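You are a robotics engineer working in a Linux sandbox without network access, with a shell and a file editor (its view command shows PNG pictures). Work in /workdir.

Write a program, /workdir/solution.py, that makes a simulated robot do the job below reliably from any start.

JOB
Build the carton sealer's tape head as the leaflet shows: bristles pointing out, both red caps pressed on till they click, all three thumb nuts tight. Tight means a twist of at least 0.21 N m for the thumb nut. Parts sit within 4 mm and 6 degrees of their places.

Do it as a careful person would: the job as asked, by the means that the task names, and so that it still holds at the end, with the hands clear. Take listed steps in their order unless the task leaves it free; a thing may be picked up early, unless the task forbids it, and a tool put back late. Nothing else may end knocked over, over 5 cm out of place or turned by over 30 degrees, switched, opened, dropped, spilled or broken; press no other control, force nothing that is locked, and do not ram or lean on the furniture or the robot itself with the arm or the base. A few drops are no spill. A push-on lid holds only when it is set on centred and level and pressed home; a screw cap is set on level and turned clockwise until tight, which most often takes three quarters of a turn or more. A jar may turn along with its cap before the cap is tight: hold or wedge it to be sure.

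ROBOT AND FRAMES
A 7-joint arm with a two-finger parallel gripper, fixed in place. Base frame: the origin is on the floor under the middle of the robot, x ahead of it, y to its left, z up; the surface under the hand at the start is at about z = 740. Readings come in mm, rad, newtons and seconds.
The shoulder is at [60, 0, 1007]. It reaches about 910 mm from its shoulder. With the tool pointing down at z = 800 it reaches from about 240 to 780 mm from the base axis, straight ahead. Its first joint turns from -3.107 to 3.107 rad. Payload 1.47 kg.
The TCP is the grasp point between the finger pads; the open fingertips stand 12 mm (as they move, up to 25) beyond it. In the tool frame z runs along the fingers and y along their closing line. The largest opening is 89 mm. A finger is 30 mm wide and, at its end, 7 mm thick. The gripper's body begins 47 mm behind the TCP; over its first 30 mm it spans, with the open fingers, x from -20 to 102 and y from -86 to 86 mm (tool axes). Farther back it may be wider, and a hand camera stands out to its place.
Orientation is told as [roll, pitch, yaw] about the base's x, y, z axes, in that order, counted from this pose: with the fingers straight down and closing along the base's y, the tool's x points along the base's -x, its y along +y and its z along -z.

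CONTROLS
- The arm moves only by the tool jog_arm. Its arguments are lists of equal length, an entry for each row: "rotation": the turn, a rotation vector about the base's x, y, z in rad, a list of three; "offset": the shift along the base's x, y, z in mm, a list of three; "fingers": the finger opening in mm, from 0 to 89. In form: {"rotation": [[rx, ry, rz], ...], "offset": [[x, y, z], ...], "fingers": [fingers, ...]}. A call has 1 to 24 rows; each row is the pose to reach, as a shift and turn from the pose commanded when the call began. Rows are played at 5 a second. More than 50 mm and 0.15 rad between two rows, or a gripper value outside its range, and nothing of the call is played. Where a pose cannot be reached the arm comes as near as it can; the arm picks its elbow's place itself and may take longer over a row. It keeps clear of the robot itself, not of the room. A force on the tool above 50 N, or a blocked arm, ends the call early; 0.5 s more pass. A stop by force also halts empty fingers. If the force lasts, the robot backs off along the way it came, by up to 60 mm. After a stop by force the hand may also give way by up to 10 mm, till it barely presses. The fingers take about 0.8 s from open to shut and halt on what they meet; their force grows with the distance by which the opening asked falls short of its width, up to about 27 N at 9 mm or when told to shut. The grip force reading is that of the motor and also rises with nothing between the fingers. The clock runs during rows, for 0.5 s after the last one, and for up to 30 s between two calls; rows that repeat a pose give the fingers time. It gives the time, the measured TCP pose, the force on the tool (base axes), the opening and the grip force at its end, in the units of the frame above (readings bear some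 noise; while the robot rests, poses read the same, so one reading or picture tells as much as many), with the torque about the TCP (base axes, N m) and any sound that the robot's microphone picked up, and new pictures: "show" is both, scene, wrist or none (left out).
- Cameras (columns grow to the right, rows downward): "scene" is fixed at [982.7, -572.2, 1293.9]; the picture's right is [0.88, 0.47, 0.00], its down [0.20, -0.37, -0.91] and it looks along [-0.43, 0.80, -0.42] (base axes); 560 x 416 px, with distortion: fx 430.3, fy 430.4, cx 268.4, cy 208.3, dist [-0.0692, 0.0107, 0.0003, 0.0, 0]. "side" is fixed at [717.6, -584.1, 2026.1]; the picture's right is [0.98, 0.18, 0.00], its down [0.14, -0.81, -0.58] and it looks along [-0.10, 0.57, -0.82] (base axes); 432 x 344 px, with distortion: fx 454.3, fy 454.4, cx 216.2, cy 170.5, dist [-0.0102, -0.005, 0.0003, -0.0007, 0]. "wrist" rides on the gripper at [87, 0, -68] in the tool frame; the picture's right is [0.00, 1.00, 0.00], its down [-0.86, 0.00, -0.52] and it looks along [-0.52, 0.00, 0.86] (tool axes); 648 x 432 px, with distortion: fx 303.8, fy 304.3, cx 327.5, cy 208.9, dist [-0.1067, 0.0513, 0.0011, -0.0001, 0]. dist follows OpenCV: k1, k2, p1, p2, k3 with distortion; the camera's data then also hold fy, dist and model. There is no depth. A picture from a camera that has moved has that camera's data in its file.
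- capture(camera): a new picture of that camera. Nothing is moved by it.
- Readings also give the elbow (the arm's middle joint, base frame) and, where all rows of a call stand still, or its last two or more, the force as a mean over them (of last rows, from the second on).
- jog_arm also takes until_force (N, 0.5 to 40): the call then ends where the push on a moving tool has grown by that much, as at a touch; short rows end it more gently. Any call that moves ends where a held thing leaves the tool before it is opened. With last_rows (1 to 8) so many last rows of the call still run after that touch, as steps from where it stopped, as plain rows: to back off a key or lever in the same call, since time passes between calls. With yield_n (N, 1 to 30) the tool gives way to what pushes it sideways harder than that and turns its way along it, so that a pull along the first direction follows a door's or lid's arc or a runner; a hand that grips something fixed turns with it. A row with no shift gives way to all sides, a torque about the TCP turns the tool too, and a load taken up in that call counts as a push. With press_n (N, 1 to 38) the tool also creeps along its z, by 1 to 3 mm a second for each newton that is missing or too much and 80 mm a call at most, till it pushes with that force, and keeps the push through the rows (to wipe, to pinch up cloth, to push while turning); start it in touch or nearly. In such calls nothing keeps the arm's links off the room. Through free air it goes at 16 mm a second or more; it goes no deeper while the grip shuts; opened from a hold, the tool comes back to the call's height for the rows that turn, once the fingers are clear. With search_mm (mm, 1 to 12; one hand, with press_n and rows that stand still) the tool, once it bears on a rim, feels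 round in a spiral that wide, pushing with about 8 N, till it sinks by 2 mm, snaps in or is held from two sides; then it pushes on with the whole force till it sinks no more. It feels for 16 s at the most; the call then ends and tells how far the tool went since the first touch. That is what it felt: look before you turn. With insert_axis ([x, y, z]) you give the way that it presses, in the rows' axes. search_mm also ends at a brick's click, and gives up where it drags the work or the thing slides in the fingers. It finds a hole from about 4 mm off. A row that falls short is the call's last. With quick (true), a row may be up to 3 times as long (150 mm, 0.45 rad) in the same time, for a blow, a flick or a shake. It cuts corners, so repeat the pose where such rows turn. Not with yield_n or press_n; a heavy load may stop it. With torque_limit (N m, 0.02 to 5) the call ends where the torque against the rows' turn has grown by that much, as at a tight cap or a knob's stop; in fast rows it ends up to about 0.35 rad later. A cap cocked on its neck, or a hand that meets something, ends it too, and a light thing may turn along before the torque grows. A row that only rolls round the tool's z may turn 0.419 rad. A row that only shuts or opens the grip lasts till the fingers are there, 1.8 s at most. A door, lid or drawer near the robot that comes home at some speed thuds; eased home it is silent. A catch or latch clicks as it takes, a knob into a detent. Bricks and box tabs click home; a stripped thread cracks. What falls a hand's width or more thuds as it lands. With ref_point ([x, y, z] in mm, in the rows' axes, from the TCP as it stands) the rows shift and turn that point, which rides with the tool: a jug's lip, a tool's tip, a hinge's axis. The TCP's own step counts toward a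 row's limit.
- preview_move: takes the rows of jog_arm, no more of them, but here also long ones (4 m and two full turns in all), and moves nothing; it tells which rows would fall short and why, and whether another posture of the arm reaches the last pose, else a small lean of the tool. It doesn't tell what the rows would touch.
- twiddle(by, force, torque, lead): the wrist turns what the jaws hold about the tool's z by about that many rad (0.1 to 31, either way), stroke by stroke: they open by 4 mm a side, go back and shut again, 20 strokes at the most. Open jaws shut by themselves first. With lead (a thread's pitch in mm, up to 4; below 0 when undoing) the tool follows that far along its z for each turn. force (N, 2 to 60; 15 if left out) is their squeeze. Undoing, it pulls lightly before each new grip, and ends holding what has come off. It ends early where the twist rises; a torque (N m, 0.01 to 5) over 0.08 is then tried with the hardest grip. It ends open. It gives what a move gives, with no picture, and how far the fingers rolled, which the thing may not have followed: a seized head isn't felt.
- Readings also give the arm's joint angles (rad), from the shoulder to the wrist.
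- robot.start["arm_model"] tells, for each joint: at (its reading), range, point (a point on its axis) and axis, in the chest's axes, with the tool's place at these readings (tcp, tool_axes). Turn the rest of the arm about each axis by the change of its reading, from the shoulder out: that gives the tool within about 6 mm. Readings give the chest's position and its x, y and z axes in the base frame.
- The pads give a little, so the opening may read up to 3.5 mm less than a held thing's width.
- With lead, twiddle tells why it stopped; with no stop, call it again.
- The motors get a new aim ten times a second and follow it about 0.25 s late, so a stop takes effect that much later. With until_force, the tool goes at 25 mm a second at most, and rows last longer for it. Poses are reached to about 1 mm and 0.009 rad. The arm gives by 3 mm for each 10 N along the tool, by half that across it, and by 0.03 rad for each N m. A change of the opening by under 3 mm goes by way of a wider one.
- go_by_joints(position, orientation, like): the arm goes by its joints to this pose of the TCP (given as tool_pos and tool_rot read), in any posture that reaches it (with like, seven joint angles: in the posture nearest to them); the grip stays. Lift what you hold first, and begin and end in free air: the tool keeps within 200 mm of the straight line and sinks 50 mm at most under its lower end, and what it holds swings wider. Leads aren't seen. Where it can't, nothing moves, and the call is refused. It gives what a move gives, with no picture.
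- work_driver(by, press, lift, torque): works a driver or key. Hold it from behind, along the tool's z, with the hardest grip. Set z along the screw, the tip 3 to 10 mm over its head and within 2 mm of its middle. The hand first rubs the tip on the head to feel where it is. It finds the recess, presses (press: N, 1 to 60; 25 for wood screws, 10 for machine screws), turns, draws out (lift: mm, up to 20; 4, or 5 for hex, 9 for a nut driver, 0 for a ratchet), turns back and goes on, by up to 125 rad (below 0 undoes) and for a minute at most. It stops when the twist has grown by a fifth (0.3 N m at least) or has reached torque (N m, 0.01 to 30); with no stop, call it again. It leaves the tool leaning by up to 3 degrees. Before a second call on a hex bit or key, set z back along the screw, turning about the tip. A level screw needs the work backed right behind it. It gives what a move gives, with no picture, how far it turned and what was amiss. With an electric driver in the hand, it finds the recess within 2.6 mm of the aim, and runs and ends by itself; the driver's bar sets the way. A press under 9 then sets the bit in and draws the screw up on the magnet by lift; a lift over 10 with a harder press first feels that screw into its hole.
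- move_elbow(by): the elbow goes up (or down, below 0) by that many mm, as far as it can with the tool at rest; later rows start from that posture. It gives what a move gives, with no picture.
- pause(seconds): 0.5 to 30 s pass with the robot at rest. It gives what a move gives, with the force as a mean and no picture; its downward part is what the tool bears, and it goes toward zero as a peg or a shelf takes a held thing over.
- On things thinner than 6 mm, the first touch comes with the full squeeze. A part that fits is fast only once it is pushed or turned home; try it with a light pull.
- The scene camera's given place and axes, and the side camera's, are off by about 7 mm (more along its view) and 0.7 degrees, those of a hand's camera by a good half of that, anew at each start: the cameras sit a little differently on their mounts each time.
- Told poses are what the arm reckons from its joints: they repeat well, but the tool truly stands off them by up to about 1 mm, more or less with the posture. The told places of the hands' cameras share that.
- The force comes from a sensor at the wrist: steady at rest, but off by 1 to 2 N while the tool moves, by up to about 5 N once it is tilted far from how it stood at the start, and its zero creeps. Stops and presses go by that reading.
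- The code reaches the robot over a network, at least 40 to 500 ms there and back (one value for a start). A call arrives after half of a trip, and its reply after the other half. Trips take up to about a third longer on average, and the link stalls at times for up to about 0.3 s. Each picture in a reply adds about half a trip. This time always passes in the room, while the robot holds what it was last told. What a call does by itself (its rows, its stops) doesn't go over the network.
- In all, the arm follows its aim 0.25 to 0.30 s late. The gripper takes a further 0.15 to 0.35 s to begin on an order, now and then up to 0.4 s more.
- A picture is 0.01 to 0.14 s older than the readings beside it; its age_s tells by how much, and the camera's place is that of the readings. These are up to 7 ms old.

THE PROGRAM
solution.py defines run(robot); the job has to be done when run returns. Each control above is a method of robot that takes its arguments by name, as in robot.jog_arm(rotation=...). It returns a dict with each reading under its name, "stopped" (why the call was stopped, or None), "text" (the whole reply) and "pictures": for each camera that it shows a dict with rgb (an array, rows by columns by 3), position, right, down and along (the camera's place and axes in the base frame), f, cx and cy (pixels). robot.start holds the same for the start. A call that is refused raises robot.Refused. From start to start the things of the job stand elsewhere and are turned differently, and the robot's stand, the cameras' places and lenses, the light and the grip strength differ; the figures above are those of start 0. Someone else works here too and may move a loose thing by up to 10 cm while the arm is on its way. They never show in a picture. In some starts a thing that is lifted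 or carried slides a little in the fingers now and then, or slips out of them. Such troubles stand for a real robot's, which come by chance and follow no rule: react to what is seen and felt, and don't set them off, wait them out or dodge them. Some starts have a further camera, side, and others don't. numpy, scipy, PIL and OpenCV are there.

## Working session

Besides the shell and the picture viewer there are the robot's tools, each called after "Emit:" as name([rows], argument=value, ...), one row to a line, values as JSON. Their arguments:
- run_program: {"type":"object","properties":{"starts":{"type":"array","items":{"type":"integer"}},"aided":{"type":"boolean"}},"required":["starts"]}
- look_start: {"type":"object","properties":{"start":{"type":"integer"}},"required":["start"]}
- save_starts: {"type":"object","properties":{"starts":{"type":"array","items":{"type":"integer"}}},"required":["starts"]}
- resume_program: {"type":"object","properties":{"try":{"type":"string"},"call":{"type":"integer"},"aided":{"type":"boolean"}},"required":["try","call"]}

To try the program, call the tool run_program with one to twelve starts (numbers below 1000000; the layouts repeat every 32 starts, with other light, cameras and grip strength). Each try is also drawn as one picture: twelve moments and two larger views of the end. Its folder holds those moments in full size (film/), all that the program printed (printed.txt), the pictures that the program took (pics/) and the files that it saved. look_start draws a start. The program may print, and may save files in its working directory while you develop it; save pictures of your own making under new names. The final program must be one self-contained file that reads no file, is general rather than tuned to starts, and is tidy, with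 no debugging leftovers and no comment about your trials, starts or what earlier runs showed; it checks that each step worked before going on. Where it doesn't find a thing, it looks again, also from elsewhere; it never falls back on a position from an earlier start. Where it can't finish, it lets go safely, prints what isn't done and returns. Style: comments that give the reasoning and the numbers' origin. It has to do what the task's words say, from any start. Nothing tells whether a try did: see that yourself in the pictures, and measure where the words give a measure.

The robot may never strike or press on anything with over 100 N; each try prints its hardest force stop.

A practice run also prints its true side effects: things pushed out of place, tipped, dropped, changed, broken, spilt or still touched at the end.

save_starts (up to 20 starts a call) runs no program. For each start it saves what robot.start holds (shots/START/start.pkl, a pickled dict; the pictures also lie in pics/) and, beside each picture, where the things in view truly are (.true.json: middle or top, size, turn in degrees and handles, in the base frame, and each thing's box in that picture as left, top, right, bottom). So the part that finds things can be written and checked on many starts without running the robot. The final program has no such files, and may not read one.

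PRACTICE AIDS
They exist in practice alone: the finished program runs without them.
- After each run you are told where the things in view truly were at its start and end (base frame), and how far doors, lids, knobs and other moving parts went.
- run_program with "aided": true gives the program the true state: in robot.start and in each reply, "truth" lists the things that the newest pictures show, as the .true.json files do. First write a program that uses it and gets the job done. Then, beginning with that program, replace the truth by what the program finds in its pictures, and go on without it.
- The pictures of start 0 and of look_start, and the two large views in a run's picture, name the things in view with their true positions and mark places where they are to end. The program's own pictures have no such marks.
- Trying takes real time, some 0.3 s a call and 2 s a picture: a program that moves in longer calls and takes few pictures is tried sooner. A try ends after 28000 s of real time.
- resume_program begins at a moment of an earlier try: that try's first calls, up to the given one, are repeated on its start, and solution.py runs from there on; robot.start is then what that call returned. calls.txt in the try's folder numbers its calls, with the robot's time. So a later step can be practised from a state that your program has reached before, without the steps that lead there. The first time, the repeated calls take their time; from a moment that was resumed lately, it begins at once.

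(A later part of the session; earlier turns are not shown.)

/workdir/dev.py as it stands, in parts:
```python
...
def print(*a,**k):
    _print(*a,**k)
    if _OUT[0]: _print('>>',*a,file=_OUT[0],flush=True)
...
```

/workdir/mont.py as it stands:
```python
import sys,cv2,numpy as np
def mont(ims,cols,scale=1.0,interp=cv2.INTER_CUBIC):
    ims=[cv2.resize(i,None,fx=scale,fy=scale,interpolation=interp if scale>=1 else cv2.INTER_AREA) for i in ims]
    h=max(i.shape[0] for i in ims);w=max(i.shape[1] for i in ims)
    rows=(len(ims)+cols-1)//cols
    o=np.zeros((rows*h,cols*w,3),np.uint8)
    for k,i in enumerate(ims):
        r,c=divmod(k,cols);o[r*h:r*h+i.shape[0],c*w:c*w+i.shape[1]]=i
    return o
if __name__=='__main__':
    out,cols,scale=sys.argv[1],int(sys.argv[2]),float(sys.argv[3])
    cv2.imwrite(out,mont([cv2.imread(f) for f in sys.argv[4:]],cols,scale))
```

View /tmp/w1.png

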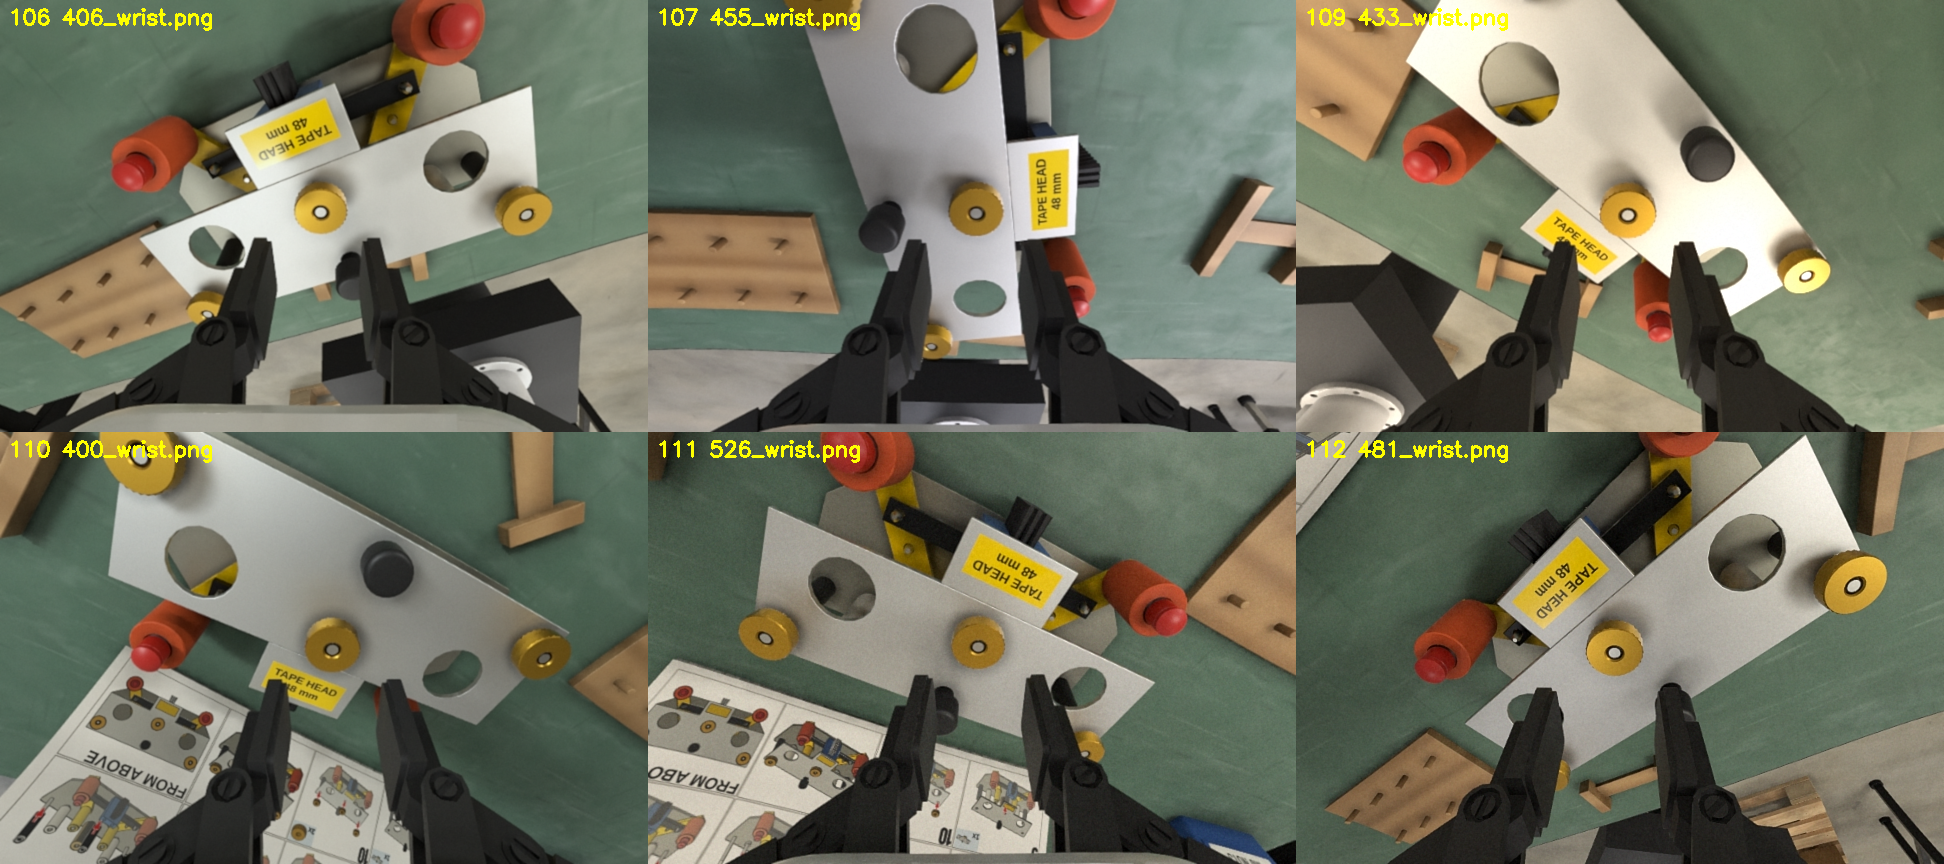

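View /tmp/w2.png

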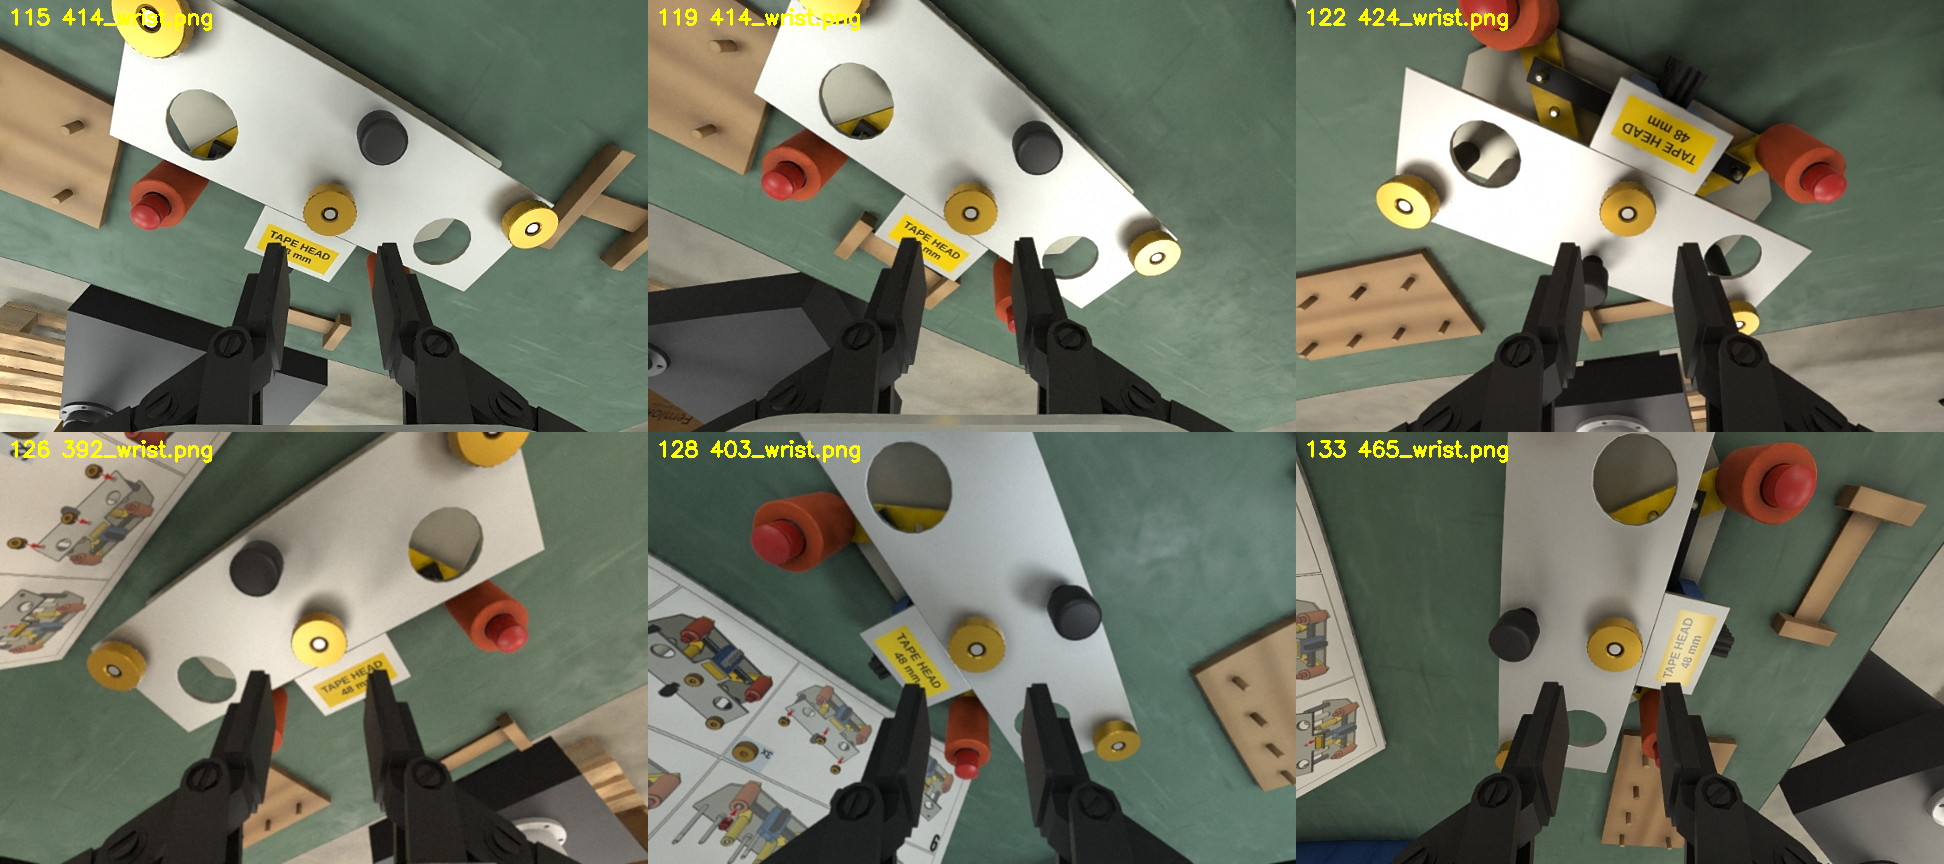

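View /workdir/runs/024_start111/film.png

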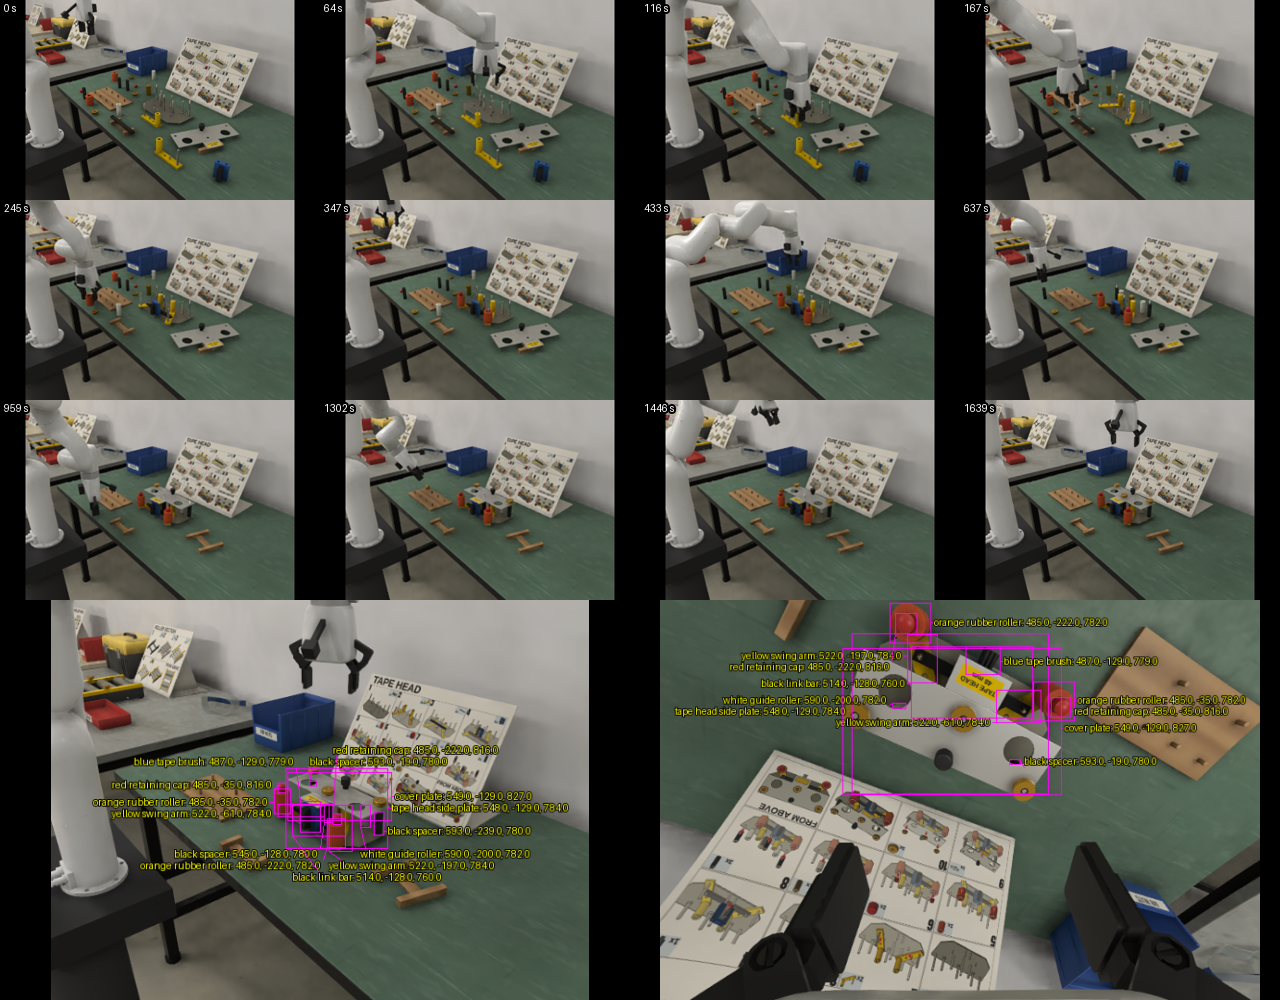

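```bash
cd /workdir && python3 - <<'E'
import glob,cv2,numpy as np
from mont import mont
ims=[];ws=[]
for d in sorted(glob.glob('runs/024_start*/')):
    n=d.split('start')[1][:-1]
    i=cv2.imread(glob.glob(d+'film/11_*.png')[0])
    print(n,i.shape)
    cv2.putText(i,n,(8,24),0,0.7,(0,255,255),2)
    ims.append(i)
    w=cv2.imread(d+'film.png')[600:,:].copy(); cv2.putText(w,n,(2,24),0,0.7,(0,255,255),2)
    if n in('107','109','128','133'): ws.append(w)
cv2.imwrite('/tmp/e1.png',mont(ims,4))
cv2.imwrite('/tmp/e2.png',mont(ws,1))
E
for d in runs/024_start*/; do echo "== $d"; cat $d/printed.txt | grep -v "stands up"; done
```

```text
106 (400, 640, 3)
107 (400, 640, 3)
109 (400, 640, 3)
110 (400, 640, 3)
111 (400, 640, 3)
112 (400, 640, 3)
115 (400, 640, 3)
119 (400, 640, 3)
122 (400, 640, 3)
126 (400, 640, 3)
128 (400, 640, 3)
133 (400, 640, 3)
== runs/024_start106/
The tape head is built: each part was seen on its seat, the caps are pressed on, the nuts are tight.
== runs/024_start107/
orange roller: stopped in row 19: the held thing left the tool; the commanded pose is now the measured one
thumb nut: stopped in row 9: the held thing left the tool; the commanded pose is now the measured one
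The tape head is built: each part was seen on its seat, the caps are pressed on, the nuts are tight.
== runs/024_start109/
The tape head is built: each part was seen on its seat, the caps are pressed on, the nuts are tight.
== runs/024_start110/
The tape head is built: each part was seen on its seat, the caps are pressed on, the nuts are tight.
== runs/024_start111/
thumb nut: stopped in row 9: the held thing left the tool; the commanded pose is now the measured one
thumb nut: it slipped out of the fingers
thumb nut: stopped in row 19: the held thing left the tool; the commanded pose is now the measured one
thumb nut: none is in sight
thumb nut: it has slid too far in the fingers
The tape head is built: each part was seen on its seat, the caps are pressed on, the nuts are tight.
== runs/024_start112/
orange roller: it slipped out of the fingers
black spacer: stopped in row 13: the held thing left the tool; the commanded pose is now the measured one
The tape head is built: each part was seen on its seat, the caps are pressed on, the nuts are tight.
== runs/024_start115/
orange roller: the fingers shut to 0 mm, not 36
The tape head is built: each part was seen on its seat, the caps are pressed on, the nuts are tight.
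== runs/024_start119/
The tape head is built: each part was seen on its seat, the caps are pressed on, the nuts are tight.
== runs/024_start122/
orange roller: the fingers met something on their way to it
The tape head is built: each part was seen on its seat, the caps are pressed on, the nuts are tight.
== runs/024_start126/
The tape head is built: each part was seen on its seat, the caps are pressed on, the nuts are tight.
== runs/024_start128/
The tape head is built: each part was seen on its seat, the caps are pressed on, the nuts are tight.
== runs/024_start133/
red cap: the fingers shut to 0 mm, not 18
white roller: the fingers cannot get at it
The tape head is built: each part was seen on its seat, the caps are pressed on, the nuts are tight.
```

View /tmp/e1.png

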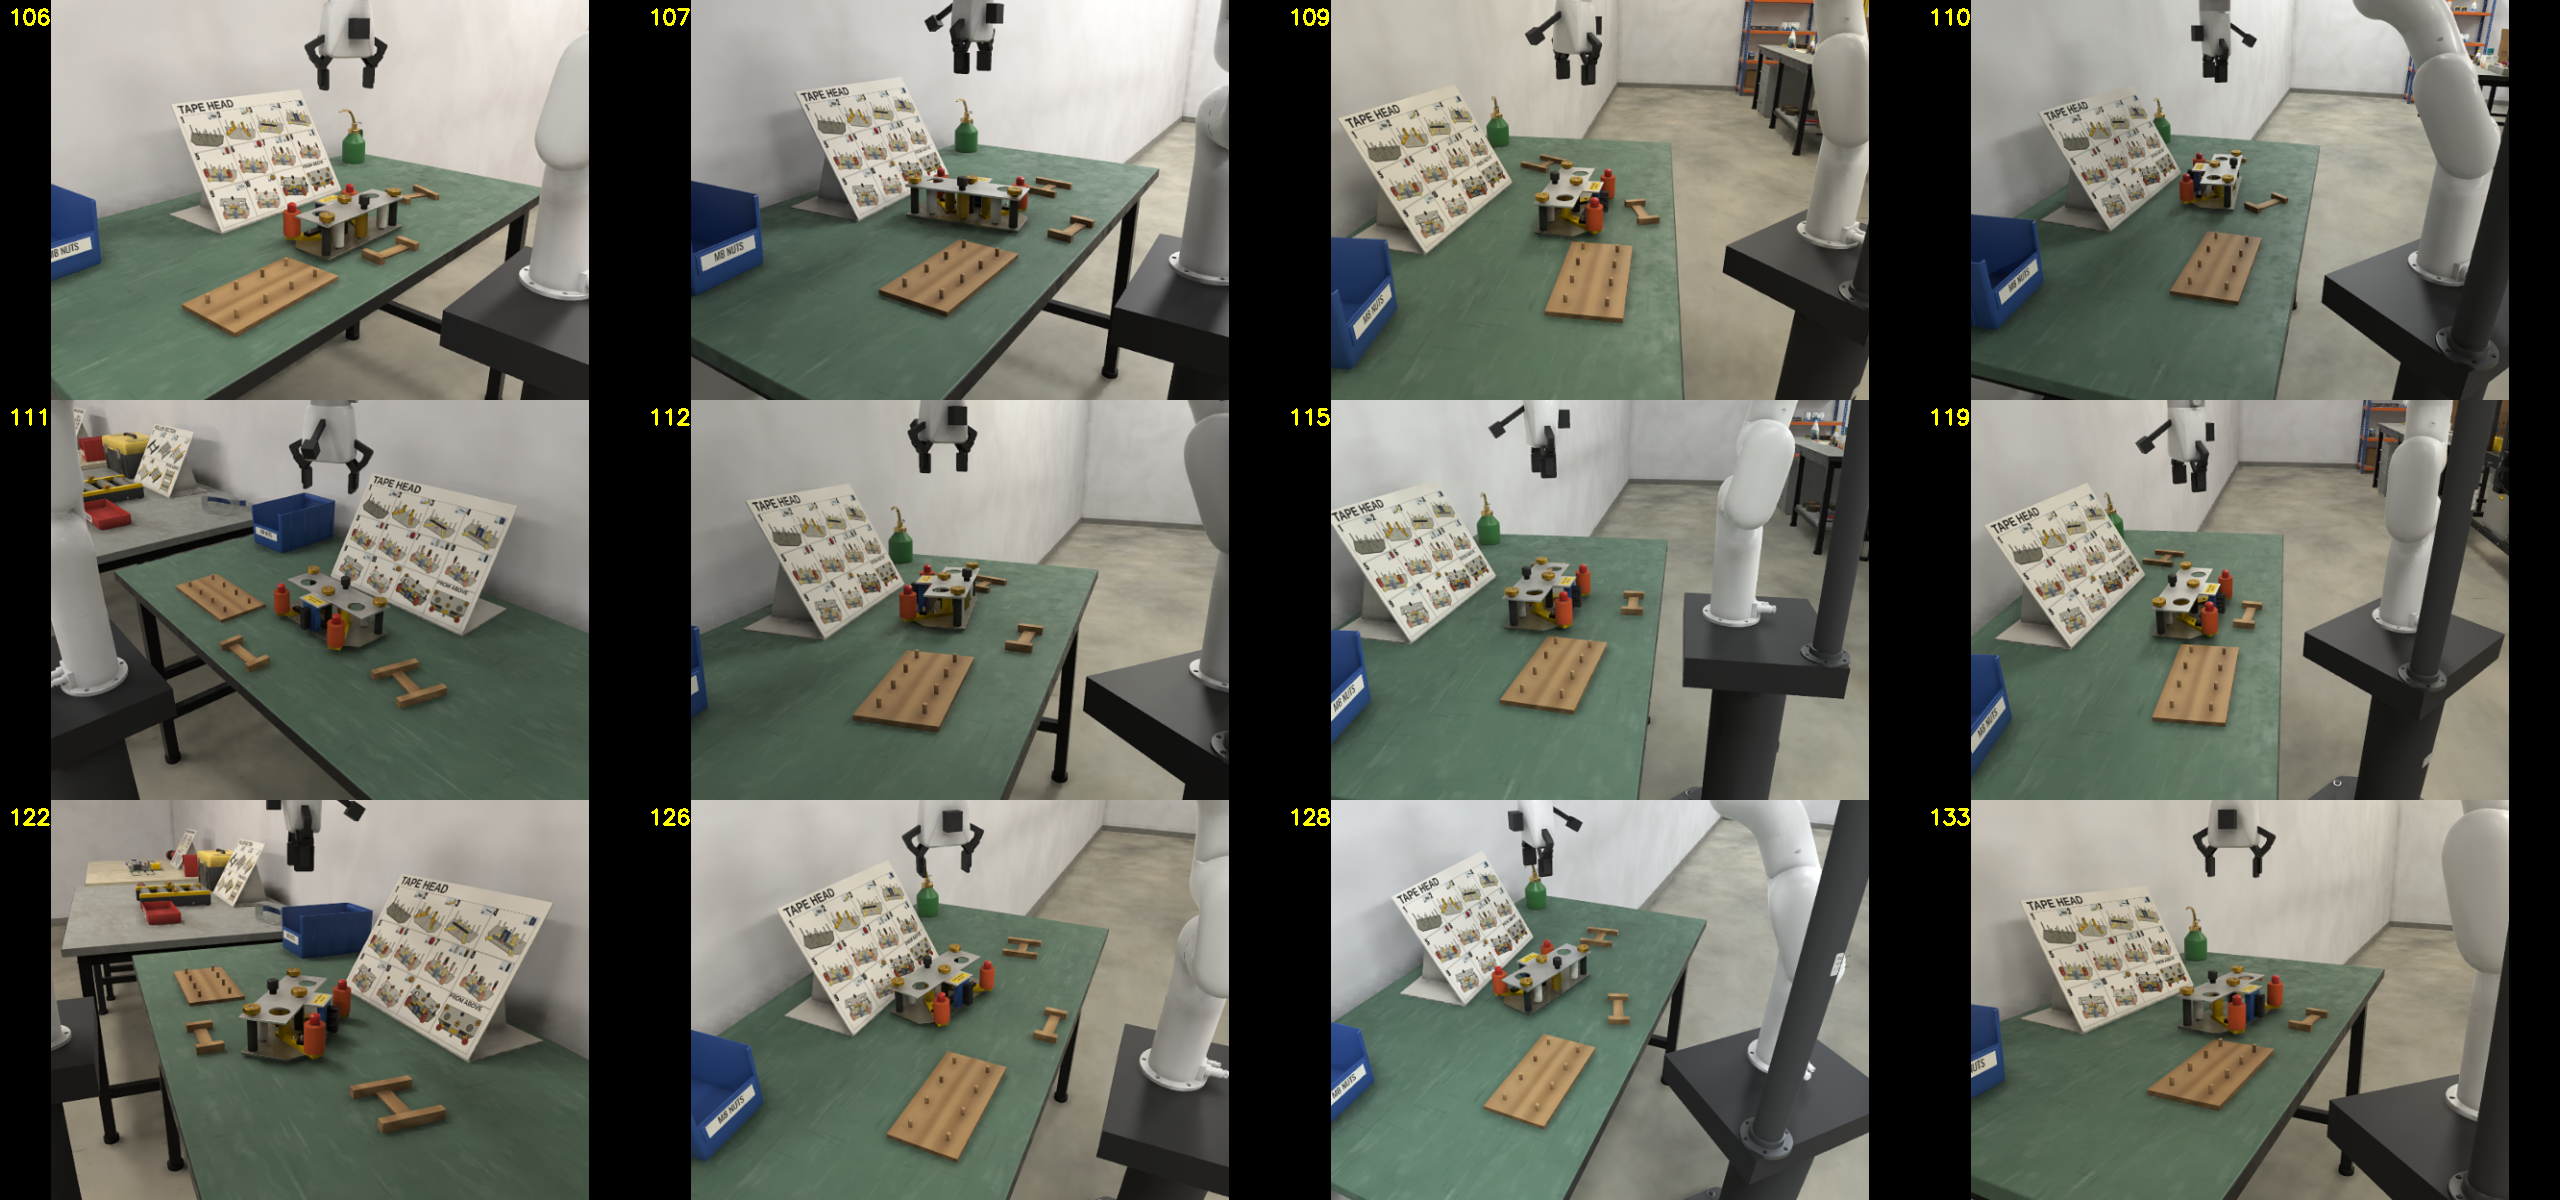

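View /tmp/e2.png

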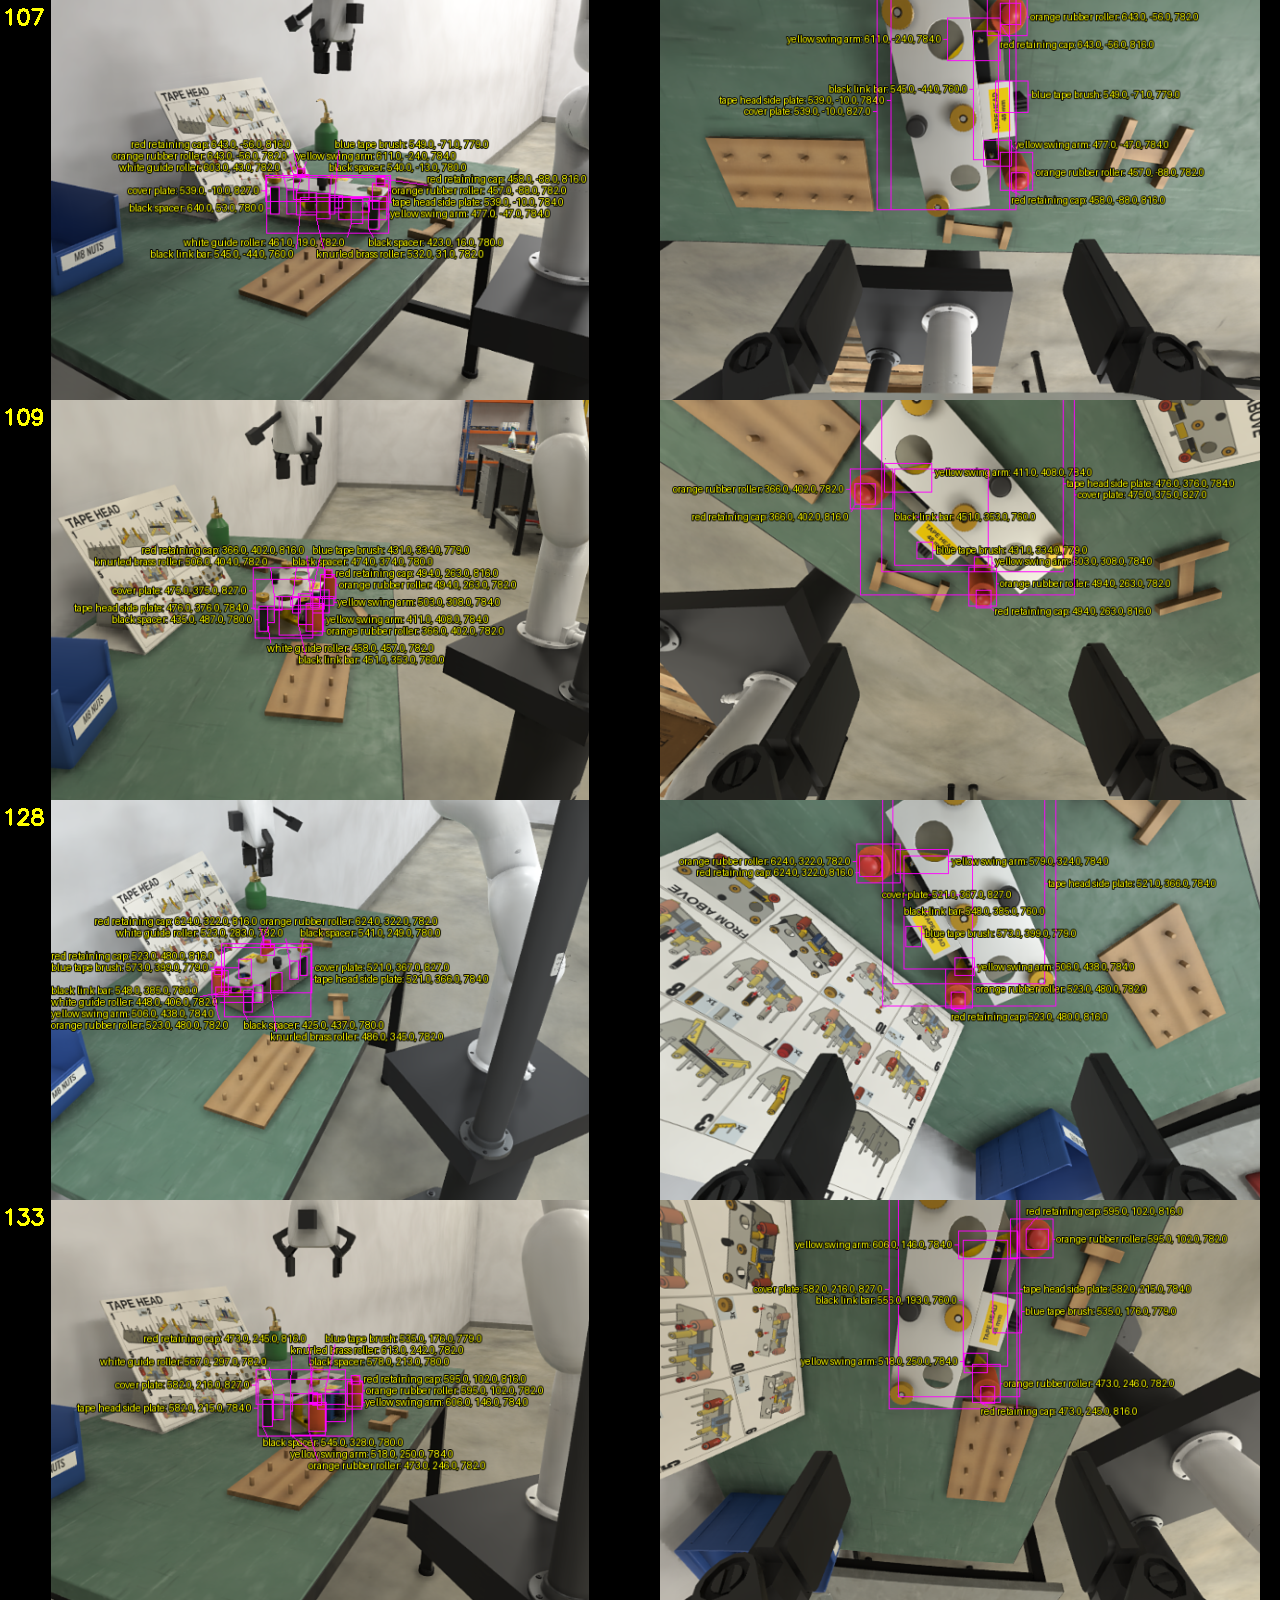

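```bash
cd /workdir && python3 -m py_compile solution.py && echo compiles && grep -nE "\bopen\(|imread|imwrite|pickle|np\.load|truth|DEV" solution.py; grep -nE "^(import|from) " solution.py; cmp solution.py runs/024_start106/solution.py && echo "same as tried"
```

```text
compiles
12:import collections
13:import functools
14:import itertools
16:import cv2
17:import numpy as np
18:from numpy.linalg import inv
19:from scipy import ndimage
20:from scipy.optimize import least_squares
21:from scipy.spatial import ConvexHull
22:from scipy.spatial.transform import Rotation
same as tried
```

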